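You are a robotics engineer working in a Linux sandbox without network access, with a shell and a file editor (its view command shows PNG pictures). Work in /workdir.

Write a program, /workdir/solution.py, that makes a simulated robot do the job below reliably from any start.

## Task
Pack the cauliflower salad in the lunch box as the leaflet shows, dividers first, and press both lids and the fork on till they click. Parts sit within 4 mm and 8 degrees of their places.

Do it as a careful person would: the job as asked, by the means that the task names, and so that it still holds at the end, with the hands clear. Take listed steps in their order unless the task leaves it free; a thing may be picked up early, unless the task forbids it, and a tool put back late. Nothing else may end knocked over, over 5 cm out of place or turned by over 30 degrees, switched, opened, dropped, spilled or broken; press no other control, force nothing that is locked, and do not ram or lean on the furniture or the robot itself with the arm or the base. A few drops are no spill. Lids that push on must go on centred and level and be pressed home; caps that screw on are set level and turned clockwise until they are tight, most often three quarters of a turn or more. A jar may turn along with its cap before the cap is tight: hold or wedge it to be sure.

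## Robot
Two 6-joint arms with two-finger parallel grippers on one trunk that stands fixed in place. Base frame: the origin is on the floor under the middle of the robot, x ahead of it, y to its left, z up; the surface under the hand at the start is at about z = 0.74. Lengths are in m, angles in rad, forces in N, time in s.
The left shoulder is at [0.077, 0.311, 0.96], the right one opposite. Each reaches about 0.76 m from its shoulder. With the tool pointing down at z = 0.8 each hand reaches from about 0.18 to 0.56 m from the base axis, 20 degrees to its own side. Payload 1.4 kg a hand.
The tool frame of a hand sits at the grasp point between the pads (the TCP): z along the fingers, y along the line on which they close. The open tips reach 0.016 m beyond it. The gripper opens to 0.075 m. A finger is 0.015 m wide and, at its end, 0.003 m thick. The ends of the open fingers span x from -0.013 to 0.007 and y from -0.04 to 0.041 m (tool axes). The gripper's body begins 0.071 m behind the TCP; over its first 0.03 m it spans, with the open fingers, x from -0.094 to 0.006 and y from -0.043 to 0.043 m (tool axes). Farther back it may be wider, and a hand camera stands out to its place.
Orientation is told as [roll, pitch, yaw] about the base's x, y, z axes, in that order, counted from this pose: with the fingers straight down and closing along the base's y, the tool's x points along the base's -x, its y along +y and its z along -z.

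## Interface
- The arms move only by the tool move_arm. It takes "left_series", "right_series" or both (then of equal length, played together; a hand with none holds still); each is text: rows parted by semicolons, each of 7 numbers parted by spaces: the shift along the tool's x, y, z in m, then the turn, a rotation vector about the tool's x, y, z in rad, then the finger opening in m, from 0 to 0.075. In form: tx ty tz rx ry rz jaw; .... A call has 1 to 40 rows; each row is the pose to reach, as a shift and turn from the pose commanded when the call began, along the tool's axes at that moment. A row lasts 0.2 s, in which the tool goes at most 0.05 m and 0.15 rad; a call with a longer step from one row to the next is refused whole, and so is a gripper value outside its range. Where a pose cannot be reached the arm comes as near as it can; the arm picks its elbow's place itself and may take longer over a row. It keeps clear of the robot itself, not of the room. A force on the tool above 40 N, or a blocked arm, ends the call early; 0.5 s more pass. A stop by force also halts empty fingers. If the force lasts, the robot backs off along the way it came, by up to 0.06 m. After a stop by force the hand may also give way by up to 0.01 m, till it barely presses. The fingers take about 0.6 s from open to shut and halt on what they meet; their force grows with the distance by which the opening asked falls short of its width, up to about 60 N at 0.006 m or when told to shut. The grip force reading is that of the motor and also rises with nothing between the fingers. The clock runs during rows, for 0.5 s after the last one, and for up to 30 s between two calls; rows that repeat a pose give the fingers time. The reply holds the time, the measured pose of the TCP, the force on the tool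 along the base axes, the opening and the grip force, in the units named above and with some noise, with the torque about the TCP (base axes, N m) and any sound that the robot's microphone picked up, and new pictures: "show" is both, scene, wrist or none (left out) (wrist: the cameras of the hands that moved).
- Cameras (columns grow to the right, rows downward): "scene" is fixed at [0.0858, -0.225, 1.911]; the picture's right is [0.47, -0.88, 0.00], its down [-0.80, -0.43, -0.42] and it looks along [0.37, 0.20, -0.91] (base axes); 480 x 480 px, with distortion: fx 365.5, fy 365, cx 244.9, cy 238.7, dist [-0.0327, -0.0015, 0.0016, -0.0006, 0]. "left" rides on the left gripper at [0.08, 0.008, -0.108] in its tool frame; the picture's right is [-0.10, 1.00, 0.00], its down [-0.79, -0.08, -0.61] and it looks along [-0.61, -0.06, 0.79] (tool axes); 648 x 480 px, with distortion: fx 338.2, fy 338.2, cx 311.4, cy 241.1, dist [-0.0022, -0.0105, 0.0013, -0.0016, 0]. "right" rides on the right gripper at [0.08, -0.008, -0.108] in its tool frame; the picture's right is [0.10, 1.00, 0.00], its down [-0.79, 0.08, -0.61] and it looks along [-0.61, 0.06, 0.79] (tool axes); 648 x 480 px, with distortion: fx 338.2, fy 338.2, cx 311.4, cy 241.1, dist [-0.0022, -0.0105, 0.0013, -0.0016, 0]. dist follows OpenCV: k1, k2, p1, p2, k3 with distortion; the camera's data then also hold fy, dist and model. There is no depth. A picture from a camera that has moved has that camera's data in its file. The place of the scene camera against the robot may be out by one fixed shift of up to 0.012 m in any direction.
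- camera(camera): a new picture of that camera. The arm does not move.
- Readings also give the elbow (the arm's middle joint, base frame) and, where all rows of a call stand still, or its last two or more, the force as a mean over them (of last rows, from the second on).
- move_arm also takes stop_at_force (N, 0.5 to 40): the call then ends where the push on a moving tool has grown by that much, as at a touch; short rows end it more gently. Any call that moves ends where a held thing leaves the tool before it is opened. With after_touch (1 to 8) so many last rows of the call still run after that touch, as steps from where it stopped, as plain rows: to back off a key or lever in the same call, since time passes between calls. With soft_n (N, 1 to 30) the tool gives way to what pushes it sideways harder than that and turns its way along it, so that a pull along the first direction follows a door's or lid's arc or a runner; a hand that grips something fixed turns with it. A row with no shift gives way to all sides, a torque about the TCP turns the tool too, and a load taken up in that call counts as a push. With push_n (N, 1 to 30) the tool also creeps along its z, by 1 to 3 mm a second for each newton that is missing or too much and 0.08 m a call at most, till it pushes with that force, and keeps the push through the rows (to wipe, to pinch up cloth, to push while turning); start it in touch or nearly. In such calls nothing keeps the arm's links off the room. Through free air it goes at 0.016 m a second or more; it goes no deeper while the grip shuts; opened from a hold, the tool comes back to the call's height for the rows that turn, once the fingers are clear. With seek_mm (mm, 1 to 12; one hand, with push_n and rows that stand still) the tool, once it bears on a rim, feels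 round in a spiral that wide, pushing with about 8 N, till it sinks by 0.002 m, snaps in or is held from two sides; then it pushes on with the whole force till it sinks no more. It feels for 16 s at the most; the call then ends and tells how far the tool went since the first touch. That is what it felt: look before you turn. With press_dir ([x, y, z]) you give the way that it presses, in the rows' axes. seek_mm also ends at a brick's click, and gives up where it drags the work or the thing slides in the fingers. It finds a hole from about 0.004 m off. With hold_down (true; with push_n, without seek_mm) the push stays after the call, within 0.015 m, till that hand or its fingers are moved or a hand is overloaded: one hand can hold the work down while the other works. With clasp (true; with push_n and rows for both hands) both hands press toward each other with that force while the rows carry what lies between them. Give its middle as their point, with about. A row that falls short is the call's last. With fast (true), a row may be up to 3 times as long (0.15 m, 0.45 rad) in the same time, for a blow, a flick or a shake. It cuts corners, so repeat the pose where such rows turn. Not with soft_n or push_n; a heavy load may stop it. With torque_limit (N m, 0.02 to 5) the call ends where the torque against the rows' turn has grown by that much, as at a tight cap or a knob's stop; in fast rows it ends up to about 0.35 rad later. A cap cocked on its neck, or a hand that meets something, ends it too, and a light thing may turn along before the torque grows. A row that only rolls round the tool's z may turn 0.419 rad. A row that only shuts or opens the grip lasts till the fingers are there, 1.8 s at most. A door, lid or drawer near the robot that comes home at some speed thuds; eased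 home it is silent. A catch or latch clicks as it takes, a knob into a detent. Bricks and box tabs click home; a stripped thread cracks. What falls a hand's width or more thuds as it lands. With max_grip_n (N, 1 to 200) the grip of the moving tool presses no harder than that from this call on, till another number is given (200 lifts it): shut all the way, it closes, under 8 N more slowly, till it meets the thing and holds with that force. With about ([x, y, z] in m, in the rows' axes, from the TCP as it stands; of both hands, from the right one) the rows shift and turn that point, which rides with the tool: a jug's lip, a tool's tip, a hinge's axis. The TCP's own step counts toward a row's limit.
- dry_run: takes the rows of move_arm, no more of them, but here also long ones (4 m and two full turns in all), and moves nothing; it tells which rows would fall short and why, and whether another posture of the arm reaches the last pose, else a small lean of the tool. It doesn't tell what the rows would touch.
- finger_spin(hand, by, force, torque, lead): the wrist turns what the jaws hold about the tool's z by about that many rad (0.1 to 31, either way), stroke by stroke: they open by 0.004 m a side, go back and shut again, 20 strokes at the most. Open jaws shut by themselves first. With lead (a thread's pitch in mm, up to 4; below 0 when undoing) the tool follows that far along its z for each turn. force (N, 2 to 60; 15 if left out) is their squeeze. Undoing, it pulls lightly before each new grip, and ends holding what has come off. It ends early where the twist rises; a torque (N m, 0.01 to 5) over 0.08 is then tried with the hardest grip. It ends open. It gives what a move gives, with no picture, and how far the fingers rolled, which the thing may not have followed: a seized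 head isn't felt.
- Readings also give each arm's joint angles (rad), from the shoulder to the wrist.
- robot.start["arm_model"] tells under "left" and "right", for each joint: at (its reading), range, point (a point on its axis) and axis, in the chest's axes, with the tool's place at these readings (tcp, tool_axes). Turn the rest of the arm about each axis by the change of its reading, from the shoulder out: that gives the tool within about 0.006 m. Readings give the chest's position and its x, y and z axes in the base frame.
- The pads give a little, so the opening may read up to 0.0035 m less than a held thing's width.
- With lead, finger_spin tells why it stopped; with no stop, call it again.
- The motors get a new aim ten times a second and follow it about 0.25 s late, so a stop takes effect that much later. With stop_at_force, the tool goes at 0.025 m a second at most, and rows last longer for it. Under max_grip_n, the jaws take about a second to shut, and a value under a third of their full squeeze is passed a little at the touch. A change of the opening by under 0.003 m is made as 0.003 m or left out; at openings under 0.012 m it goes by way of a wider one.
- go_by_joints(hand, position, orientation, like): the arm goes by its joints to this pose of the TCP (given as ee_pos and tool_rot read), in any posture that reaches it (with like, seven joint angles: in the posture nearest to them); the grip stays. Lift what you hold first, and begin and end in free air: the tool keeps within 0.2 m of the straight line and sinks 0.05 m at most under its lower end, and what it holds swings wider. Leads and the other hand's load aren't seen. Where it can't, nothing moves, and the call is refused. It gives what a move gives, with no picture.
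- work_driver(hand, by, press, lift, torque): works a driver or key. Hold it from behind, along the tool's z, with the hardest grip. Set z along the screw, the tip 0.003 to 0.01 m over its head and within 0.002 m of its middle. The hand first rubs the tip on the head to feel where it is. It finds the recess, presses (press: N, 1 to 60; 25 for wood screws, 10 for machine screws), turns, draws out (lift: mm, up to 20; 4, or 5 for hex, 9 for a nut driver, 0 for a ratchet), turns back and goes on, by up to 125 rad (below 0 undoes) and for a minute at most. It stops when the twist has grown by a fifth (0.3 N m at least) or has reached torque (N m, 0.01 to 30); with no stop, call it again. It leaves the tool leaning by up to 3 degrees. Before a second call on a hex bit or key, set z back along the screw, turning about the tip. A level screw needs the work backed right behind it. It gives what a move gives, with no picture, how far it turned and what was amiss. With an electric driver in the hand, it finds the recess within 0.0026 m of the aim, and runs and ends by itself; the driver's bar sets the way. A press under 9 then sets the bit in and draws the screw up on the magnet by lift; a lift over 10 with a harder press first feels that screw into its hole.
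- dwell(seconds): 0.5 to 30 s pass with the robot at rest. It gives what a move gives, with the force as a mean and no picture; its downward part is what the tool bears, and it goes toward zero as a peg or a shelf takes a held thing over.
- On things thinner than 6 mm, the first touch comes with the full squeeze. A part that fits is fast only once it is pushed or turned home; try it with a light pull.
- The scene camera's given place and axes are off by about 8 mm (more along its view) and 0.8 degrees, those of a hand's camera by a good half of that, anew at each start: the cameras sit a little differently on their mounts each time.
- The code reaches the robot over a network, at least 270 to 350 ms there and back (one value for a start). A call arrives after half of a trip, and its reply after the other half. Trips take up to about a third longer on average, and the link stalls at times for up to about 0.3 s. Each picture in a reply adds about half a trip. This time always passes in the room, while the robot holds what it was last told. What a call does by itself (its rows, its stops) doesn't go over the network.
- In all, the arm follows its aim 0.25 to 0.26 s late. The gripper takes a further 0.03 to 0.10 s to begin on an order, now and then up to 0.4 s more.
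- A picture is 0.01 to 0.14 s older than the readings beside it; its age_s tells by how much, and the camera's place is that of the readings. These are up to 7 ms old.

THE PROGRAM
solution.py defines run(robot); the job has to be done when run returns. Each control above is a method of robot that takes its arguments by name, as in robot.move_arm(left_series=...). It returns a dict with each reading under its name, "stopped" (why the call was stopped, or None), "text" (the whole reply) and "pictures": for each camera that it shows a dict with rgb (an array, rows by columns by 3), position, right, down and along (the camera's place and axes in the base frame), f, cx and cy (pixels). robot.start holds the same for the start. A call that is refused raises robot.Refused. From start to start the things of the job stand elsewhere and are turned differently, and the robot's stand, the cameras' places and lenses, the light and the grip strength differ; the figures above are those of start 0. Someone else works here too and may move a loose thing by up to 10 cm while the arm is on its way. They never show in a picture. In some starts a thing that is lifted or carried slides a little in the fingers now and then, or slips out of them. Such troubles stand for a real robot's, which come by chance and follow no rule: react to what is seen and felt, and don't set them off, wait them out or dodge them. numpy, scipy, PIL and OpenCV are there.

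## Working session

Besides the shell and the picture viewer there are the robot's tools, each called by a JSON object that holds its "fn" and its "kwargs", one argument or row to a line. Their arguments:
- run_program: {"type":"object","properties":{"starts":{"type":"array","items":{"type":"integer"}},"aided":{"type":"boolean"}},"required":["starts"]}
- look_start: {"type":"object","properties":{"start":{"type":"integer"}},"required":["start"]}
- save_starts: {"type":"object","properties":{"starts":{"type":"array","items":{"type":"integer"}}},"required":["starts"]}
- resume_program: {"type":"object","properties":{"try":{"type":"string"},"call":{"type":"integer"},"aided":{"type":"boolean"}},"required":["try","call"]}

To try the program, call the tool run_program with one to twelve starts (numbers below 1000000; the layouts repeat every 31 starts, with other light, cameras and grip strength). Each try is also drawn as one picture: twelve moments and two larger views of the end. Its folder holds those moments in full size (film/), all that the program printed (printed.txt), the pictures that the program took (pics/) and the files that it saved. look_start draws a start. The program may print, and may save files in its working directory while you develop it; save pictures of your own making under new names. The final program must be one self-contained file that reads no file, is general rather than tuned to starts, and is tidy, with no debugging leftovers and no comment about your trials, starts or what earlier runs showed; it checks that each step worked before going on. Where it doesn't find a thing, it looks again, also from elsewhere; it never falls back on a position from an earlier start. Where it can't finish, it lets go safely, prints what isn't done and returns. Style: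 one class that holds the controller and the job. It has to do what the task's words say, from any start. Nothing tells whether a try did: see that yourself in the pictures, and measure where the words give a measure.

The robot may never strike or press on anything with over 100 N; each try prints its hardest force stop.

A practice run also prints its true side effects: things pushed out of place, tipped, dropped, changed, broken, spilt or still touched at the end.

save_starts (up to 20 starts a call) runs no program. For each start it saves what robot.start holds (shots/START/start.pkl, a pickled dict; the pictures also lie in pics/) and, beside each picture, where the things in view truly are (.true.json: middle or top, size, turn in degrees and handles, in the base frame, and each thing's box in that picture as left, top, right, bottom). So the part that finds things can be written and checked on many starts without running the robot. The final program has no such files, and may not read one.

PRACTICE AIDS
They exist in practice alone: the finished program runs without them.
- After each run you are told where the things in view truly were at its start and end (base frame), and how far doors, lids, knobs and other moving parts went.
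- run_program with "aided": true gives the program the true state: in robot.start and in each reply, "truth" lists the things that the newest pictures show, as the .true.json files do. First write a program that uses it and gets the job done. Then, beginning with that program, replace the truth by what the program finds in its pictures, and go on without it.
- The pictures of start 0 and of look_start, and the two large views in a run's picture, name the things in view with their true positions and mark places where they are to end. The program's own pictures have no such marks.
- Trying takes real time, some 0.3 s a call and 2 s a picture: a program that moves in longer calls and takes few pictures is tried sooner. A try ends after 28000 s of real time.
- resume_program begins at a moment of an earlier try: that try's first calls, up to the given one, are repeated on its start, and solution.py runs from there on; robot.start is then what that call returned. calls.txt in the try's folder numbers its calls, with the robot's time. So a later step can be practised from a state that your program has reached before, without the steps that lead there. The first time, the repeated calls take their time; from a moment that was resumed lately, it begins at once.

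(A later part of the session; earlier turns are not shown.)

{"fn": "run_program", "kwargs": {
  "starts": [39,40,41,42],
  "aided": true
}}

```text
start 39: the program ran to its end; ended at 1650 s after 693 calls; force stops 0; side effects: none; picture: runs/033_start39/film.png
truly, at the start (base frame, m): lunch box middle [0.456, -0.045, 0.765], turned -78.0 degrees; divider middle [0.333, -0.282, 0.767], turned -90.0 degrees; divider middle [0.377, -0.282, 0.767], turned -90.0 degrees; raw floret middle [0.472, 0.383, 0.765], turned -90.0 degrees; raw floret middle [0.581, 0.303, 0.765], turned 105.0 degrees; raw floret middle [0.604, 0.474, 0.757], turned -16.0 degrees; raw floret middle [0.319, 0.261, 0.757], turned -79.0 degrees; raw floret middle [0.533, 0.127, 0.757], turned -103.0 degrees; raw floret middle [0.485, 0.47, 0.757], turned 179.0 degrees; cucumber chunk middle [0.388, 0.461, 0.752], turned -27.0 degrees; cucumber chunk middle [0.465, 0.131, 0.752], turned 96.0 degrees; cucumber chunk middle [0.656, 0.25, 0.76], turned -120.0 degrees; sweet corn cup middle [0.365, 0.166, 0.759], turned -73.0 degrees; dressing pot middle [0.381, 0.25, 0.758], turned -89.0 degrees; dressing pot lid middle [0.381, 0.383, 0.746], turned 5.0 degrees; lunch box lid middle [0.565, -0.399, 0.754], turned -97.0 degrees
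truly, at the end (base frame, m): lunch box middle [0.456, -0.045, 0.765], turned -78.0 degrees; divider middle [0.466, -0.09, 0.766], turned -168.0 degrees; divider middle [0.453, -0.034, 0.766], turned -168.0 degrees; raw floret middle [0.399, -0.017, 0.761], turned -107.0 degrees; raw floret middle [0.385, 0.033, 0.761], turned -31.0 degrees; raw floret middle [0.446, -0.005, 0.761], turned -93.0 degrees; raw floret middle [0.498, 0.002, 0.761], turned 129.0 degrees; raw floret middle [0.487, 0.051, 0.761], turned -62.0 degrees; raw floret middle [0.439, 0.043, 0.761], turned 102.0 degrees; cucumber chunk middle [0.459, -0.062, 0.756], turned -44.0 degrees; cucumber chunk middle [0.508, -0.052, 0.756], turned 138.0 degrees; cucumber chunk middle [0.411, -0.072, 0.756], turned -79.0 degrees; sweet corn cup middle [0.434, -0.132, 0.763], turned -61.0 degrees; dressing pot middle [0.51, -0.116, 0.762], turned 12.0 degrees; dressing pot lid middle [0.51, -0.116, 0.778], turned 76.0 degrees; lunch box lid middle [0.456, -0.045, 0.797], turned -78.0 degrees
loret 3 sc0.92 seen1.00 d [0.1, -0.1, 0.0] est[-1.1, -1.5, 0.1] t0 TRUE[-1.0, -2.0, 0.3] t0
592   confirm floret 3 sc0.97 seen1.00 d [0.0, 0.0, -0.1] est[-1.5, 1.6, -0.2] t0 TRUE[-1.3, 2.0, 0.3] t0
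592   confirm floret 3 sc0.92 seen0.71 d [0.1, 0.1, -0.1] est[-1.9, 1.7, -0.5] t0 TRUE[-1.8, 2.0, 0.3] t0
592   confirm floret 3 sc0.94 seen0.96 d [0.0, 0.1, 0.0] est[0.8, 0.3, -0.1] t0 TRUE[1.1, 0.6, 0.3] t0
592   confirm floret 3 sc0.91 seen0.98 d [0.0, 0.1, 0.0] est[0.6, -0.0, 0.0] t0 TRUE[0.3, 0.4, 0.3] t0
592 DONE floret
592 INSPECT 3
599   confirm cucumber 3 sc0.85 seen0.83 d [0.3, 0.0, -0.3] est[-1.0, -0.9, -0.4] t0 TRUE[-1.6, -0.6, -0.0] t0
599   confirm cucumber 3 sc0.83 seen0.96 d [0.2, 0.1, -0.3] est[-0.0, 0.3, -0.1] t1 TRUE[-0.7, -0.1, -0.0] t0
599   confirm cucumber 3 sc0.86 seen0.90 d [-0.0, 0.2, -0.2] est[2.0, -0.2, 0.1] t0 TRUE[1.3, 0.3, -0.0] t0
599 DONE cucumber chunk
599 PICK lunch box lid [ 0.568 -0.4  ] right cost0.0 direct
601   confirm lunch bo 1 sc1.00 seen0.76 d [-0.9, -2.0, -0.1] e[1.7, -2.9, -0.5] t0/0
611   down [4.1, -0.4, 2.9] [-0.4, -0.2, 0.5] att [-7.0, 15.0, -0.0] F [-7.0, 2.0, 1.0]
615   grip sc0.93 seen0.59 w 59.8 d [0.7, 0.2, -0.6] [-0.0, 0.1, 0.4] e[0.7, -0.4, -1.8] t1/1
625   down [-0.4, 0.4, 0.1] [-0.6, -0.1, -0.2] att [13.0, 15.0, -0.0] F [0.0, -1.0, 3.0]
625   let go est[-0.3, 0.2, 1.1] t0 F [0.0, -1.0, 3.0]
627 PRESS lunch box lid
630   covered
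630   confirm lunch bo 1 sc0.96 seen0.74 d [0.2, 0.0, 0.4] est[0.2, 0.0, 0.4] t0 TRUE[0.0, 0.0, 2.5] t0
637   down [-1.1, -0.4, 2.0] [-0.1, 0.5, 0.4] att [12.0, 11.0, 0.0] F [1.0, 2.0, 6.0]
   ! 642 move_arm ['heard: snap']
644   pressed 16 True
644 DONE lunch box lid
644 PICK fork [ 0.317 -0.018] right cost0.9 direct
646   confirm fork 1 sc0.99 seen0.52 d [-1.1, 0.7, -0.8] 
654   down [0.7, 1.3, 0.1] [0.0, -0.3, -0.2] att [89.0, 15.0, 0.0] F [0.0, -1.0, 3.0]
658   grip sc0.82 seen0.55 w 13.3 d [0.6, 0.8, 2.3] [-0.1, -1.2, 0.0] 
666   down [-0.5, 0.3, -0.8] [0.2, 0.2, 0.1] att [102.0, 14.0, -0.0] F [-1.0, -2.0, 2.0]
666   let go est[-0.4, 0.5, -0.1] t0 F [-1.0, -2.0, 2.0]
668 INSPECT 1
674   confirm fork 3 sc0.85 seen0.80 d [0.8, 0.5, -0.3] est[0.6, 0.4, -0.3] t2
674 PRESS fork
677   confirm fork 1 sc0.92 seen0.64 d [-1.0, 1.6, 0.0] est[0.1, 2.1, -0.2] t0
685   down [-0.0, -0.4, 5.3] [-0.8, -0.5, -0.4] att [102.0, 23.0, 0.0] F [4.0, 2.0, 8.0]
   ! 690 move_arm ['heard: snap']
692   pressed 16 True
692 DONE fork
The lunch box is packed and shut, with the fork on it.
693 END 942 45

start 40: the program ran to its end; ended at 1526 s after 616 calls; force stops 0; side effects: none; picture: runs/033_start40/film.png
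truly, at the start (base frame, m): lunch box middle [0.444, -0.075, 0.765], turned -92.0 degrees; divider middle [0.322, -0.309, 0.767], turned -87.0 degrees; divider middle [0.366, -0.307, 0.767], turned -87.0 degrees; raw floret middle [0.282, 0.125, 0.757], turned 12.0 degrees; raw floret middle [0.495, 0.426, 0.757], turned -126.0 degrees; raw floret middle [0.601, 0.427, 0.757], turned 18.0 degrees; raw floret middle [0.453, 0.175, 0.765], turned 165.0 degrees; raw floret middle [0.3, 0.354, 0.757], turned 115.0 degrees; raw floret middle [0.573, 0.268, 0.765], turned -30.0 degrees; cucumber chunk middle [0.539, 0.179, 0.76], turned -47.0 degrees; cucumber chunk middle [0.607, 0.177, 0.76], turned -102.0 degrees; cucumber chunk middle [0.491, 0.097, 0.752], turned 21.0 degrees; sweet corn cup middle [0.294, -0.032, 0.759], turned -121.0 degrees; dressing pot middle [0.353, 0.096, 0.758], turned -63.0 degrees; dressing pot lid middle [0.31, 0.217, 0.746], turned 87.0 degrees; lunch box lid middle [0.498, -0.461, 0.754], turned -89.0 degrees
truly, at the end (base frame, m): lunch box middle [0.442, -0.074, 0.765], turned -92.0 degrees; divider middle [0.44, -0.12, 0.766], turned 178.0 degrees; divider middle [0.442, -0.063, 0.766], turned 178.0 degrees; raw floret middle [0.495, -0.037, 0.761], turned -140.0 degrees; raw floret middle [0.444, 0.015, 0.761], turned 142.0 degrees; raw floret middle [0.444, -0.034, 0.761], turned -73.0 degrees; raw floret middle [0.497, 0.014, 0.761], turned -4.0 degrees; raw floret middle [0.391, -0.031, 0.761], turned -42.0 degrees; raw floret middle [0.394, 0.016, 0.761], turned 163.0 degrees; cucumber chunk middle [0.387, -0.09, 0.756], turned -91.0 degrees; cucumber chunk middle [0.298, 0.041, 0.752], turned 93.0 degrees; cucumber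 chunk middle [0.491, -0.094, 0.756], turned -131.0 degrees; sweet corn cup middle [0.294, -0.032, 0.759], turned -121.0 degrees; dressing pot middle [0.353, 0.096, 0.758], turned -63.0 degrees; dressing pot lid middle [0.31, 0.217, 0.746], turned 87.0 degrees; lunch box lid middle [0.498, -0.461, 0.754], turned -89.0 degrees
3   confirm cucumber 1 sc0.00 seen1.00 d [-1.2, 0.1, 0.5] e[0.2, -1.0, 0.0] t0/0
533 STUDY cucumber chunk [0.298 0.04 ]
539   studied [0.94] e[-0.6, -1.4, -0.5] t0/0
539 PICK cucumber chunk [0.297 0.04 ] left cost0.7 direct
542   confirm cucumber 1 sc0.00 seen1.00 d [0.3, 1.5, 0.5] e[-0.6, -1.4, -0.5] t0/0
542   PICK FAILED w 65.1
542 STUDY cucumber chunk [0.297 0.04 ]
548   studied [0.95] e[-0.5, -1.4, -0.6] t0/0
548 PICK cucumber chunk [0.298 0.04 ] left cost0.7 direct
551   confirm cucumber 1 sc0.00 seen1.00 d [-0.1, 1.5, 0.4] e[-0.5, -1.4, -0.6] t0/0
551   PICK FAILED w 65.1
551 STUDY cucumber chunk [0.298 0.04 ]
557   studied [0.96] e[-0.4, -1.4, -0.6] t0/0
557 PICK cucumber chunk [0.298 0.04 ] left cost0.7 direct
560   confirm cucumber 1 sc0.00 seen1.00 d [-0.1, 1.6, 0.4] e[-0.4, -1.4, -0.6] t0/0
560   PICK FAILED w 65.1
560 STUDY cucumber chunk [0.298 0.04 ]
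566   studied [0.94] e[-0.5, -1.3, -0.5] t0/0
566 PICK cucumber chunk [0.297 0.04 ] left cost0.7 direct
569   confirm cucumber 1 sc0.00 seen1.00 d [0.2, 1.2, 0.4] e[-0.5, -1.3, -0.5] t0/0
569   PICK FAILED w 65.1
569 STUDY cucumber chunk [0.297 0.04 ]
575   studied [0.94] e[-0.7, -1.2, -0.8] t0/0
575 PICK cucumber chunk [0.297 0.04 ] left cost0.7 direct
578   confirm cucumber 1 sc0.00 seen1.00 d [0.1, 1.3, 0.5] e[-0.7, -1.2, -0.8] t0/0
578   PICK FAILED w 65.1
578 STUDY cucumber chunk [0.297 0.04 ]
584   studied [0.95] e[-0.5, -1.4, -0.5] t0/0
584 PICK cucumber chunk [0.297 0.04 ] left cost0.7 direct
587   confirm cucumber 1 sc0.00 seen1.00 d [0.0, 1.2, 0.6] e[-0.5, -1.4, -0.5] t0/0
587   PICK FAILED w 65.1
587 STUDY cucumber chunk [0.297 0.04 ]
593   studied [0.97] e[-0.4, -1.3, -0.5] t0/0
593 PICK cucumber chunk [0.298 0.04 ] left cost0.7 direct
596   confirm cucumber 1 sc0.00 seen1.00 d [0.2, 1.3, 0.4] e[-0.4, -1.3, -0.5] t0/0
596   PICK FAILED w 65.1
596 STUDY cucumber chunk [0.298 0.04 ]
602   studied [0.93] e[-0.5, -1.3, -0.8] t0/0
602 PICK cucumber chunk [0.298 0.04 ] left cost0.7 direct
605   confirm cucumber 1 sc0.00 seen1.00 d [0.1, 1.3, 0.5] e[-0.5, -1.3, -0.8] t0/0
605   PICK FAILED w 65.1
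605 STUDY cucumber chunk [0.298 0.04 ]
611   studied [0.97] e[-0.5, -1.3, -0.3] t0/0
611 PICK cucumber chunk [0.297 0.04 ] left cost0.7 direct
614   confirm cucumber 1 sc0.00 seen1.00 d [0.1, 1.5, 0.3] e[-0.5, -1.3, -0.3] t0/0
614   PICK FAILED w 65.1
Stopped: a cucumber chunk is not in its place
Not done: cucumber chunk, corn cup, dressing pot, dressing pot lid, lunch box lid, fork
616 END 873 47

start 41: the program ran to its end; ended at 2822 s after 1185 calls; force stops 1, the hardest at 40 N; side effects: none; picture: runs/033_start41/film.png
truly, at the start (base frame, m): lunch box middle [0.49, -0.019, 0.765], turned -93.0 degrees; divider middle [0.354, -0.301, 0.767], turned -67.0 degrees; divider middle [0.395, -0.284, 0.767], turned -67.0 degrees; raw floret middle [0.389, 0.271, 0.757], turned 76.0 degrees; raw floret middle [0.416, 0.228, 0.755], turned -13.0 degrees; raw floret middle [0.624, 0.383, 0.765], turned 4.0 degrees; raw floret middle [0.472, 0.307, 0.765], turned 51.0 degrees; raw floret middle [0.548, 0.307, 0.765], turned 98.0 degrees; raw floret middle [0.62, 0.473, 0.757], turned 87.0 degrees; cucumber chunk middle [0.544, 0.456, 0.752], turned 53.0 degrees; cucumber chunk middle [0.563, 0.206, 0.76], turned 75.0 degrees; cucumber chunk middle [0.344, 0.091, 0.752], turned 21.0 degrees; sweet corn cup middle [0.355, 0.175, 0.759], turned -83.0 degrees; dressing pot middle [0.323, 0.271, 0.758], turned 10.0 degrees; dressing pot lid middle [0.377, 0.397, 0.746], turned 102.0 degrees; lunch box lid middle [0.587, -0.412, 0.754], turned -92.0 degrees
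truly, at the end (base frame, m): lunch box middle [0.505, -0.088, 0.765], turned -99.0 degrees; divider middle [0.499, -0.134, 0.766], turned -9.0 degrees; divider middle [0.508, -0.077, 0.766], turned -9.0 degrees; raw floret middle [0.519, -0.001, 0.761], turned 69.0 degrees; raw floret middle [0.569, -0.008, 0.761], turned -130.0 degrees; raw floret middle [0.461, -0.042, 0.761], turned -161.0 degrees; raw floret middle [0.562, -0.056, 0.761], turned -91.0 degrees; raw floret middle [0.515, -0.045, 0.759], turned 93.0 degrees; raw floret middle [0.469, 0.007, 0.761], turned 77.0 degrees; cucumber chunk middle [0.504, -0.104, 0.756], turned -107.0 degrees; cucumber chunk middle [0.451, -0.096, 0.756], turned 172.0 degrees; cucumber chunk middle [0.554, -0.112, 0.756], turned 102.0 degrees; sweet corn cup middle [0.454, -0.162, 0.763], turned -34.0 degrees; dressing pot middle [0.532, -0.175, 0.762], turned -12.0 degrees; dressing pot lid middle [0.532, -0.175, 0.778], turned -120.0 degrees; lunch box lid middle [0.505, -0.088, 0.797], turned -99.0 degrees
0.1] est[0.2, -0.2, 0.2] t0 TRUE[0.4, -0.7, 0.3] t0
1099   confirm floret 3 sc0.76 seen0.94 d [0.2, 0.2, -0.5] est[0.1, 2.4, -1.7] t0 TRUE[3.0, 5.8, -1.7] t66
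1099   confirm floret 3 sc0.98 seen0.99 d [0.0, -0.0, -0.0] est[-0.1, -0.9, -0.1] t0 TRUE[0.3, -1.1, 0.3] t0
1099   confirm floret 3 sc0.97 seen0.88 d [0.1, 0.1, 0.0] est[0.0, 1.4, 0.2] t0 TRUE[1.3, 1.4, 0.3] t0
1099   confirm floret 3 sc0.92 seen0.91 d [0.2, 0.3, 0.1] est[-1.8, -0.7, 0.3] t0 TRUE[-0.2, -0.3, 0.3] t0
1099 DONE floret
1099 INSPECT 3
1105   confirm cucumber 3 sc0.84 seen0.95 d [0.3, 0.0, -0.1] est[1.7, 1.2, -0.1] t1 TRUE[1.5, 1.2, -0.0] t0
1105   confirm cucumber 3 sc0.81 seen0.75 d [0.3, 0.2, -0.3] est[1.3, 2.1, -0.4] t1 TRUE[2.0, 2.3, -0.0] t0
1105   confirm cucumber 3 sc0.90 seen0.77 d [0.0, 0.0, 0.0] est[-1.6, 1.4, 0.0] t1 TRUE[-1.1, 0.9, -0.0] t0
1105 DONE cucumber chunk
1105 PICK lunch box lid [ 0.589 -0.412] right cost0.1 direct
1107   confirm lunch bo 1 sc0.99 seen0.74 d [-0.3, -1.0, 0.1] e[1.5, -1.2, -0.9] t0/0
1113   down [-0.4, 0.3, 1.0] [0.0, -0.1, 0.2] att [-1.0, 22.0, -0.0] F [-1.0, 0.0, 2.0]
1117   grip sc0.94 seen0.53 w 59.7 d [0.3, -0.3, -0.6] [0.0, 0.2, 0.1] e[1.6, -1.0, -1.0] t1/1
1123   down [-0.1, 0.4, -0.0] [-0.3, -0.1, 0.1] att [-9.0, 22.0, -0.0] F [1.0, 0.0, 4.0]
1123   let go est[-0.1, 0.3, 1.0] t0 F [1.0, 0.0, 4.0]
1125 PRESS lunch box lid
1128   covered
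1128   confirm lunch bo 1 sc0.97 seen0.73 d [0.3, 0.9, 0.6] est[0.1, 0.9, 0.6] t0 TRUE[1.0, 0.2, 2.5] t0
1133   down [-0.6, -1.4, 2.6] [0.8, 0.3, 0.1] att [-9.0, 17.0, 0.0] F [2.0, 2.0, 7.0]
   ! 1137 move_arm ['heard: snap']
1139   pressed 13 True
1139 DONE lunch box lid
1139 PICK fork [ 0.331 -0.026] right cost1.6 direct
1141   confirm fork 1 sc1.00 seen0.48 d [-2.3, -1.4, 0.1] e[-1.5, -2.4, -0.7] t0/0
1148   down [-1.0, -1.2, 0.5] [0.9, 0.1, 0.7] att [90.0, 22.0, -0.0] F [1.0, 0.0, 2.0]
1152   grip sc0.91 seen0.50 w 12.9 d [-0.4, 0.4, 0.9] [0.0, -0.3, 0.2] 
1160   down [0.4, 0.1, 1.6] [0.1, -0.2, 0.1] att [81.0, 23.0, -0.0] F [1.0, 0.0, 2.0]
1160   let go est[0.6, 0.2, 2.5] t0 F [1.0, 0.0, 2.0]
1162 INSPECT 1
1168   confirm fork 3 sc0.83 seen0.83 d [0.5, 0.4, 0.4] est[0.2, 0.5, 0.4] t2
1168 PRESS fork
1171   confirm fork 1 sc0.92 seen0.72 d [0.1, 0.6, 0.4] est[0.2, 1.0, 0.7] t1
1178   down [1.0, 0.6, 3.3] [-0.4, -0.7, 0.2] att [81.0, 20.0, 0.0] F [-1.0, -0.0, 5.0]
   ! 1182 move_arm ['heard: snap']
1184   pressed 13 True
1184 DONE fork
The lunch box is packed and shut, with the fork on it.
1185 END 1588 65

start 42: the program ran to its end; ended at 1613 s after 675 calls; force stops 0; side effects: none; picture: runs/033_start42/film.png
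truly, at the start (base frame, m): lunch box middle [0.386, 0.027, 0.765], turned -94.0 degrees; divider middle [0.248, -0.19, 0.767], turned -103.0 degrees; divider middle [0.291, -0.2, 0.767], turned -103.0 degrees; raw floret middle [0.372, 0.433, 0.765], turned -90.0 degrees; raw floret middle [0.393, 0.524, 0.757], turned -62.0 degrees; raw floret middle [0.471, 0.532, 0.757], turned -43.0 degrees; raw floret middle [0.45, 0.344, 0.765], turned 65.0 degrees; raw floret middle [0.361, 0.205, 0.757], turned 174.0 degrees; raw floret middle [0.455, 0.19, 0.757], turned -79.0 degrees; cucumber chunk middle [0.274, 0.33, 0.752], turned 4.0 degrees; cucumber chunk middle [0.442, 0.262, 0.76], turned 106.0 degrees; cucumber chunk middle [0.558, 0.281, 0.76], turned -119.0 degrees; sweet corn cup middle [0.278, 0.227, 0.759], turned -90.0 degrees; dressing pot middle [0.251, 0.159, 0.758], turned 106.0 degrees; dressing pot lid middle [0.284, 0.416, 0.746], turned -128.0 degrees; lunch box lid middle [0.448, -0.364, 0.754], turned -91.0 degrees
truly, at the end (base frame, m): lunch box middle [0.387, 0.027, 0.765], turned -94.0 degrees; divider middle [0.384, -0.019, 0.766], turned 176.0 degrees; divider middle [0.389, 0.038, 0.766], turned 176.0 degrees; raw floret middle [0.34, 0.07, 0.761], turned 174.0 degrees; raw floret middle [0.393, 0.117, 0.761], turned -156.0 degrees; raw floret middle [0.387, 0.067, 0.761], turned -76.0 degrees; raw floret middle [0.342, 0.12, 0.761], turned -57.0 degrees; raw floret middle [0.441, 0.062, 0.761], turned 33.0 degrees; raw floret middle [0.443, 0.112, 0.761], turned -68.0 degrees; cucumber chunk middle [0.386, 0.009, 0.756], turned -169.0 degrees; cucumber chunk middle [0.437, 0.006, 0.756], turned 13.0 degrees; cucumber chunk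 middle [0.336, 0.014, 0.756], turned -179.0 degrees; sweet corn cup middle [0.343, -0.052, 0.763], turned 176.0 degrees; dressing pot middle [0.422, -0.056, 0.762], turned 99.0 degrees; dressing pot lid middle [0.398, -0.061, 0.769], turned 168.0 degrees; lunch box lid middle [0.448, -0.364, 0.754], turned -91.0 degrees
]
577   pressed 31 False
577 STUDY dressing pot lid [ 0.412 -0.061]
583   studied [0.28, 0.82] est[-2.1, -6.8, 5.7] t7 TRUE[-2.5, -6.6, 4.0] t19
583 PICK dressing pot lid [ 0.417 -0.062] right cost0.2 direct
585   confirm dressing 1 sc0.75 seen0.84 d [-0.3, 0.8, -0.7] est[-2.5, -6.0, 5.0] t7 TRUE[-2.0, -6.4, 4.0] t19
592   down [0.5, -0.1, 0.7] [0.8, 0.9, -0.3] att [75.0, 15.0, -1.0] F [0.0, 0.0, 3.0]
596   grip sc0.57 seen0.75 w 51.2 d [2.4, -0.2, -1.1] [0.0, -1.6, -0.0] e[-0.1, -0.6, 3.1] t1/12
596   confirm dressing 1 sc0.75 seen0.69 d [3.0, -1.7, 0.0] est[0.4, -7.6, -0.0] t0 TRUE[0.2, -0.4, -0.3] t0
602   confirm dressing 1 sc0.17 seen0.19 d [0.3, -0.3, -0.0] est[0.4, -7.6, -0.0] t0 TRUE[0.4, -0.3, -0.3] t0
604   down [-0.7, -1.1, 5.7] [-0.1, 0.8, -0.5] att [86.0, 6.0, 0.0] F [-3.0, -3.0, 6.0]
608   let go est[0.0, -8.5, 4.6] t0 F [1.0, 1.0, 7.0]
610 PRESS dressing pot lid
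613   confirm dressing 1 sc0.48 seen0.78 d [-4.6, 1.9, 0.1] est[-4.2, -6.0, 0.0] t0 TRUE[-1.8, -7.7, 5.0] t19
619   down [-0.5, 0.7, 6.4] [1.1, 0.8, 0.1] att [131.0, 6.0, 0.0] F [3.0, 3.0, 9.0]
632   pressed 34 False
632 STUDY dressing pot lid [ 0.415 -0.062]
638   studied [0.26, 0.85] est[-1.3, -4.3, 6.7] t4 TRUE[-1.7, -4.6, 4.0] t16
638 PICK dressing pot lid [ 0.418 -0.06 ] right cost0.2 direct
640   confirm dressing 1 sc0.70 seen0.88 d [-1.2, 0.3, -2.0] est[-2.6, -3.9, 4.7] t3 TRUE[-1.9, -4.7, 4.0] t16
646   down [-1.3, -1.1, -0.1] [0.0, 1.5, -0.0] att [106.0, 4.0, -0.0] F [-1.0, -1.0, 2.0]
649   PICK FAILED w 62.7
649 STUDY dressing pot lid [ 0.417 -0.059]
655   studied [0.35, 0.79] est[-11.8, -7.7, 4.5] t8 TRUE[-11.5, -7.2, 3.0] t26
655 PICK dressing pot lid [ 0.408 -0.063] right cost0.4 direct
657   confirm dressing 1 sc0.66 seen0.84 d [0.2, 0.7, -0.9] est[-11.7, -7.0, 3.5] t9 TRUE[-11.0, -7.1, 3.0] t26
665   down [-0.9, -0.8, -2.3] [-0.3, 0.6, 0.6] att [101.0, 2.0, -9.0] F [-1.0, -1.0, 2.0]
668   PICK FAILED w 60.0
668 STUDY dressing pot lid [ 0.408 -0.063]
674   studied [0.58, 0.27] est[-11.7, -3.4, -27.6] t0 TRUE[-21.7, -6.0, -9.0] t65
674 NO PLAN dressing pot lid [ 0.408 -0.059  0.745] 0.0
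674 NO PLAN dressing pot lid [ 0.408 -0.059  0.745] 0.0
674 NO PLAN dressing pot lid [ 0.408 -0.059  0.745] 0.0
674 NO PLAN dressing pot lid [ 0.408 -0.059  0.745] 0.0
674 NO PLAN dressing pot lid [ 0.408 -0.059  0.745] 0.0
674 NO PLAN dressing pot lid [ 0.408 -0.059  0.745] 0.0
Stopped: a dressing pot lid is not in its place
Not done: dressing pot lid, lunch box lid, fork
675 END 942 48
```

```bash
cd /workdir; cat dev/s49.py; cat dev/vw.py; echo; sed -n '/DONE corn/,$p' runs/033_start42/printed.txt | head -60 | cut -c1-170
```

```text
from vw import *
run=sys.argv[1];ns=[int(a) for a in sys.argv[2:]]
ims=[]
V=views_of(run)
for i,v in enumerate(V):
    if v.n not in ns: continue
    view=build(v);im=np.clip(view.image*1.0,0,255).astype(np.uint8).copy()
    nxt=V[min(i+1,len(V)-1)]
    for k,P,pl,h in v.things:
        if k in('floret','cucumber chunk') and not h: continue
        for piece in KIND[k].parts:
            if in_view(view,P[:3,3]) or h: dots(im,view,outline(view,apply(P,piece.corners),.004)[0],(255,0,0) if h else (0,0,255))
    dots(im,view,outline(view,apply(v.box,BOX_SHELL.corners),.008)[0],(255,255,0))
    ims.append(im)
sheet(ims,2)
"""Views of a dev run, rebuilt from its log."""
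from devrun import *
def views_of(run):
    L=load('/workdir/runs/'+run);out=[];f=open('/workdir/runs/%s/views.pkl'%run,'rb')
    recs=[]
    while True:
        try: recs.append(pickle.load(f))
        except EOFError: break
    cams=[i for i,(a,b,r) in enumerate(L) if a=='camera' and b['camera']!='scene']
    base=recs[0][0]-cams[0]
    for n,side,pose,tool,box,things,grip,greys,width in recs:
        out.append(Record(run=run,n=n,side=side,pose=pose,tool=tool,box=box,things=things,grip=grip,greys=greys,width=width,reply=L[n-base][2]))
    return out
_ARMS={}
def arms_of(run):
    if run not in _ARMS: _ARMS[run]={a.side:a for a in pickle.load(open(sorted(glob.glob('/workdir/runs/%s/ck*.pkl'%run))[0],'rb'))['arms']}
    return _ARMS[run]
def build(v):
    pic=decode(v.reply)['pictures'][v.side];image=pic['rgb'].astype(np.float32);gain=(45 if v.run<'025' else GRIPPER_GREY)/np.mean(v.greys,0);arm=arms_of(v.run)[v.side]
    view=Record(arm=Record(held=None,side=v.side),pose=v.pose,image=np.float32(np.minimum(image*gain,255*gain.min())),colours={},ceiling=255*gain.min(),focal=np.array([pic['f'],pic.get('fy',pic['f'])]),centre=np.array([pic['cx'],pic['cy']]),dist=np.array(pic['dist']))
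    view.gripper=np.float32(cv2.dilate(gripper_mask(view,true_mount(arm.mount,arm.errors),v.width),disc(2)));return view
KIND={k.name:k for k in STEPS}
def dots(im,view,pts,col,s=1):
    for u in project(view,pts)*s+(s-1)/2: cv2.circle(im,tuple(np.rint(u*16).astype(int)),12,col,-1,cv2.LINE_AA,4)

494 DONE corn cup
494 PICK dressing pot [0.25 0.16] left cost0.0 direct
496   confirm dressing 1 sc0.92 seen1.00 d [0.7, 2.0, -0.3] e[-0.3, 2.5, 1.0] t0/0
505   down [0.2, 0.0, 0.7] [-0.3, 0.2, 0.1] att [-90.0, 15.0, -0.0] F [-0.0, -1.0, 3.0]
509   grip sc0.59 seen0.56 w 44.2 d [0.5, 0.1, 0.3] [0.0, -0.1, -0.0] e[0.9, 2.4, 0.2] t0/1
516   down [-0.7, 1.3, -0.1] [1.0, -0.3, 0.3] att [-94.0, 15.0, -0.0] F [-1.0, 2.0, 4.0]
516   let go est[-0.7, 1.6, -0.1] t1 F [-1.0, 2.0, 4.0]
519   confirm dressing 1 sc0.70 seen1.00 d [-0.6, -0.3, 0.2] est[-0.6, -0.4, 0.2] t0 TRUE[-1.2, -0.6, -0.3] t0
519 DONE dressing pot
519 PICK dressing pot lid [0.285 0.418] left cost1.6 direct
522   confirm dressing 1 sc0.99 seen1.00 d [-1.1, 1.4, 1.6] e[-0.3, 3.0, -0.7] t0/0
531   down [0.4, 0.2, 1.5] [-0.0, 0.2, 0.1] att [135.0, 0.0, 0.0] F [0.0, -0.0, 3.0]
535   grip sc0.95 seen0.75 w 51.0 d [0.9, -0.2, -1.0] [0.0, -0.5, 0.0] e[0.6, 0.2, -0.5] t0/1
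535   confirm dressing 1 sc0.65 seen0.69 d [-0.5, -0.9, -0.1] est[-1.0, -1.3, 0.1] t0 TRUE[-0.9, -0.5, -0.3] t0
540   confirm dressing 1 sc0.65 seen0.33 d [-2.0, -4.7, -0.2] est[-2.7, -6.1, -0.1] t0 TRUE[-1.1, -0.6, -0.3] t0
545   confirm dressing 1 sc0.08 seen0.12 d [-0.0, -0.7, -0.0] est[-2.7, -6.1, -0.1] t0 TRUE[-1.0, -0.5, -0.3] t0
547   down [0.9, -0.6, 5.1] [-0.8, 0.3, -0.4] att [71.0, -0.0, 0.0] F [2.0, -2.0, 5.0]
551   let go est[-1.3, -7.5, 3.6] t1 F [-4.0, 4.0, 4.0]
553 PRESS dressing pot lid
558   confirm dressing 1 sc0.47 seen1.00 d [-2.3, 0.9, -0.1] est[-5.0, -5.4, -0.1] t0 TRUE[-1.6, -6.6, 5.0] t19
565   down [0.0, 1.0, 8.6] [1.0, 0.5, 0.1] att [131.0, 6.0, 0.0] F [-4.0, -3.0, 7.0]
577   pressed 31 False
577 STUDY dressing pot lid [ 0.412 -0.061]
583   studied [0.28, 0.82] est[-2.1, -6.8, 5.7] t7 TRUE[-2.5, -6.6, 4.0] t19
583 PICK dressing pot lid [ 0.417 -0.062] right cost0.2 direct
585   confirm dressing 1 sc0.75 seen0.84 d [-0.3, 0.8, -0.7] est[-2.5, -6.0, 5.0] t7 TRUE[-2.0, -6.4, 4.0] t19
592   down [0.5, -0.1, 0.7] [0.8, 0.9, -0.3] att [75.0, 15.0, -1.0] F [0.0, 0.0, 3.0]
596   grip sc0.57 seen0.75 w 51.2 d [2.4, -0.2, -1.1] [0.0, -1.6, -0.0] e[-0.1, -0.6, 3.1] t1/12
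596   confirm dressing 1 sc0.75 seen0.69 d [3.0, -1.7, 0.0] est[0.4, -7.6, -0.0] t0 TRUE[0.2, -0.4, -0.3] t0
602   confirm dressing 1 sc0.17 seen0.19 d [0.3, -0.3, -0.0] est[0.4, -7.6, -0.0] t0 TRUE[0.4, -0.3, -0.3] t0
604   down [-0.7, -1.1, 5.7] [-0.1, 0.8, -0.5] att [86.0, 6.0, 0.0] F [-3.0, -3.0, 6.0]
608   let go est[0.0, -8.5, 4.6] t0 F [1.0, 1.0, 7.0]
610 PRESS dressing pot lid
613   confirm dressing 1 sc0.48 seen0.78 d [-4.6, 1.9, 0.1] est[-4.2, -6.0, 0.0] t0 TRUE[-1.8, -7.7, 5.0] t19
619   down [-0.5, 0.7, 6.4] [1.1, 0.8, 0.1] att [131.0, 6.0, 0.0] F [3.0, 3.0, 9.0]
632   pressed 34 False
632 STUDY dressing pot lid [ 0.415 -0.062]
638   studied [0.26, 0.85] est[-1.3, -4.3, 6.7] t4 TRUE[-1.7, -4.6, 4.0] t16
638 PICK dressing pot lid [ 0.418 -0.06 ] right cost0.2 direct
640   confirm dressing 1 sc0.70 seen0.88 d [-1.2, 0.3, -2.0] est[-2.6, -3.9, 4.7] t3 TRUE[-1.9, -4.7, 4.0] t16
646   down [-1.3, -1.1, -0.1] [0.0, 1.5, -0.0] att [106.0, 4.0, -0.0] F [-1.0, -1.0, 2.0]
649   PICK FAILED w 62.7
649 STUDY dressing pot lid [ 0.417 -0.059]
655   studied [0.35, 0.79] est[-11.8, -7.7, 4.5] t8 TRUE[-11.5, -7.2, 3.0] t26
655 PICK dressing pot lid [ 0.408 -0.063] right cost0.4 direct
657   confirm dressing 1 sc0.66 seen0.84 d [0.2, 0.7, -0.9] est[-11.7, -7.0, 3.5] t9 TRUE[-11.0, -7.1, 3.0] t26
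665   down [-0.9, -0.8, -2.3] [-0.3, 0.6, 0.6] att [101.0, 2.0, -9.0] F [-1.0, -1.0, 2.0]
668   PICK FAILED w 60.0
668 STUDY dressing pot lid [ 0.408 -0.063]
674   studied [0.58, 0.27] est[-11.7, -3.4, -27.6] t0 TRUE[-21.7, -6.0, -9.0] t65
674 NO PLAN dressing pot lid [ 0.408 -0.059  0.745] 0.0
674 NO PLAN dressing pot lid [ 0.408 -0.059  0.745] 0.0
674 NO PLAN dressing pot lid [ 0.408 -0.059  0.745] 0.0
674 NO PLAN dressing pot lid [ 0.408 -0.059  0.745] 0.0
674 NO PLAN dressing pot lid [ 0.408 -0.059  0.745] 0.0
674 NO PLAN dressing pot lid [ 0.408 -0.059  0.745] 0.0
Stopped: a dressing pot lid is not in its place
Not done: dressing pot lid, lunch box lid, fork
675 END 942 48
```

```bash
cd /workdir; sed -n '/DONE floret/,$p' runs/033_start40/printed.txt | head -60 | cut -c1-170
```

```text
387 DONE floret
387 STUDY cucumber chunk [0.491 0.097]
394   studied [0.94] e[0.4, -1.3, -0.8] t0/0
394 PICK cucumber chunk [0.491 0.096] left cost1.4 direct
396   confirm cucumber 1 sc0.96 seen1.00 d [0.1, 1.2, 1.0] e[0.5, -0.1, 0.2] t0/0
406   down [-0.7, 0.4, 0.9] [-0.0, -0.1, -0.1] att [60.0, 22.0, -0.0] F [-2.0, 1.0, 2.0]
411   grip sc0.72 seen0.72 w 40.0 d [0.5, -0.0, 1.0] [-0.0, 0.3, 0.0] e[0.1, -0.9, 0.0] t10/11
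420   down [-2.1, 1.5, -1.5] [0.1, 0.3, 0.2] att [-97.0, 22.0, 11.0] F [3.0, -2.0, 3.0]
424   let go est[-1.7, -0.4, 3.7] t11 F [1.0, -0.0, 1.0]
427   confirm cucumber 1 sc0.85 seen0.70 d [-1.7, -0.3, 0.7] est[-1.7, -0.3, 0.7] t0 TRUE[-1.3, -1.0, -0.0] t0
427 PICK cucumber chunk [0.539 0.18 ] left cost2.0 direct
429   confirm cucumber 1 sc0.78 seen1.00 d [0.2, -1.0, 0.8] e[0.7, -0.3, -0.6] t0/0
437   down [0.2, 0.3, 1.8] [-0.8, 0.7, -0.5] att [-45.0, 30.0, 0.0] F [0.0, -1.0, 1.0]
441   grip sc0.84 seen0.73 w 40.7 d [0.2, -0.1, 0.3] [-0.0, 0.3, 0.0] e[-0.4, -1.6, 0.3] t10/9
448   down [2.2, -1.9, 1.3] [-0.7, -0.5, 0.5] att [-86.0, 29.0, -13.0] F [-6.0, 5.0, 1.0]
449   let go est[2.8, -0.0, 12.0] t10 F [-4.0, 3.0, 0.0]
452   confirm cucumber 1 sc0.85 seen0.65 d [0.4, -0.3, 0.5] est[0.4, -0.3, 0.5] t0 TRUE[-0.4, -1.6, -0.0] t0
452 PICK cucumber chunk [0.611 0.177] left cost8.0 [0.42 0.18]
454   confirm cucumber 1 sc0.91 seen0.85 d [-1.6, -1.3, 2.1] e[1.9, -1.3, -1.6] t0/0
460   down [1.2, 0.0, -0.4] [-0.1, 0.4, 0.4] att [-45.0, 52.0, -0.0] F [0.0, 0.0, 3.0]
464   grip sc0.00 seen0.71 w 40.0 d [0.6, -0.1, 0.1] [-0.0, 0.3, 0.0] e[2.6, -0.2, 0.2] t0/0
469   down [-0.6, 0.4, -1.3] [-0.0, 0.2, -0.4] att [0.0, 52.0, 0.0] F [1.0, 1.0, 4.0]
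472   confirm cucumber 1 sc0.84 seen0.62 d [-2.5, 0.0, 0.4] e[0.6, -1.0, 0.4] t0/0
472 PICK cucumber chunk [0.416 0.18 ] left cost1.0 direct
474   confirm cucumber 1 sc0.90 seen1.00 d [-1.1, 1.3, 0.5] e[-0.5, 0.4, 0.9] t0/0
480   down [0.3, 0.5, -0.3] [-0.2, 0.0, -0.7] att [75.0, 22.0, -0.0] F [-0.0, -1.0, 3.0]
485   grip sc0.81 seen0.69 w 40.0 d [1.0, -0.2, 0.8] [-0.0, 0.0, 0.0] e[-0.1, -0.4, 1.2] t0/0
492   down [-0.9, 0.8, 0.2] [0.5, -0.6, 0.5] att [-92.0, 22.0, -0.0] F [2.0, -1.0, 2.0]
496   let go est[-1.0, 1.1, 0.6] t0 F [-4.0, 4.0, 2.0]
499   confirm cucumber 1 sc0.81 seen0.69 d [-1.2, 0.0, 0.3] est[-1.2, -0.0, 0.3] t0 TRUE[-1.4, 0.1, -0.0] t0
499 INSPECT 3
506   confirm cucumber 3 sc0.85 seen0.94 d [0.4, -0.2, -0.3] est[-0.9, -0.2, -0.0] t0 TRUE[-1.3, 0.1, -0.0] t0
506   confirm cucumber 3 sc0.89 seen0.86 d [-3.2, -0.4, -0.4] est[-2.9, -0.8, 0.1] t0 TRUE[-3.3, -1.0, -0.0] t0
506   confirm cucumber 3 sc0.83 seen0.82 d [0.5, -0.7, -0.9] est[-1.3, -1.0, -0.2] t0 TRUE[-1.2, -0.8, -0.0] t0
506 SLIDE side_strokes est[-2.9, -0.8, 0.1] t0 TRUE[-3.3, -1.0, -0.0] t0
506   NO SLIDE
506 NO PLAN cucumber chunk [ 0.388 -0.092  0.744] 0.3
506 SLIDE top_strokes est[-2.9, -0.8, 0.1] t0 TRUE[-3.3, -1.0, -0.0] t0
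506   NO SLIDE
506 PICK cucumber chunk [ 0.441 -0.094] left cost1.9 [0.3  0.04]
509   confirm cucumber 1 sc0.81 seen0.69 d [-0.1, 0.3, 0.4] est[-1.0, 0.1, 0.3] t0 TRUE[-1.4, 0.1, -0.0] t0
519   down [-0.0, -0.0, 0.9] [0.4, -0.4, -0.4] att [-92.0, 22.0, 1.0] F [-6.0, 7.0, 1.0]
523   grip sc0.94 seen0.71 w 40.0 d [0.9, -0.1, 0.3] [0.0, -0.5, -0.0] e[-0.8, 0.3, 0.6] t0/1
530   down [0.0, 0.0, 0.1] [-0.1, 0.0, 0.2] att [-135.0, 21.0, 0.0] F [-1.0, 1.0, 3.0]
533   confirm cucumber 1 sc0.00 seen1.00 d [-1.2, 0.1, 0.5] e[0.2, -1.0, 0.0] t0/0
533 STUDY cucumber chunk [0.298 0.04 ]
539   studied [0.94] e[-0.6, -1.4, -0.5] t0/0
539 PICK cucumber chunk [0.297 0.04 ] left cost0.7 direct
542   confirm cucumber 1 sc0.00 seen1.00 d [0.3, 1.5, 0.5] e[-0.6, -1.4, -0.5] t0/0
542   PICK FAILED w 65.1
542 STUDY cucumber chunk [0.297 0.04 ]
548   studied [0.95] e[-0.5, -1.4, -0.6] t0/0
548 PICK cucumber chunk [0.298 0.04 ] left cost0.7 direct
551   confirm cucumber 1 sc0.00 seen1.00 d [-0.1, 1.5, 0.4] e[-0.5, -1.4, -0.6] t0/0
551   PICK FAILED w 65.1
551 STUDY cucumber chunk [0.298 0.04 ]
557   studied [0.96] e[-0.4, -1.4, -0.6] t0/0
557 PICK cucumber chunk [0.298 0.04 ] left cost0.7 direct
560   confirm cucumber 1 sc0.00 seen1.00 d [-0.1, 1.6, 0.4] e[-0.4, -1.4, -0.6] t0/0
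560   PICK FAILED w 65.1
```

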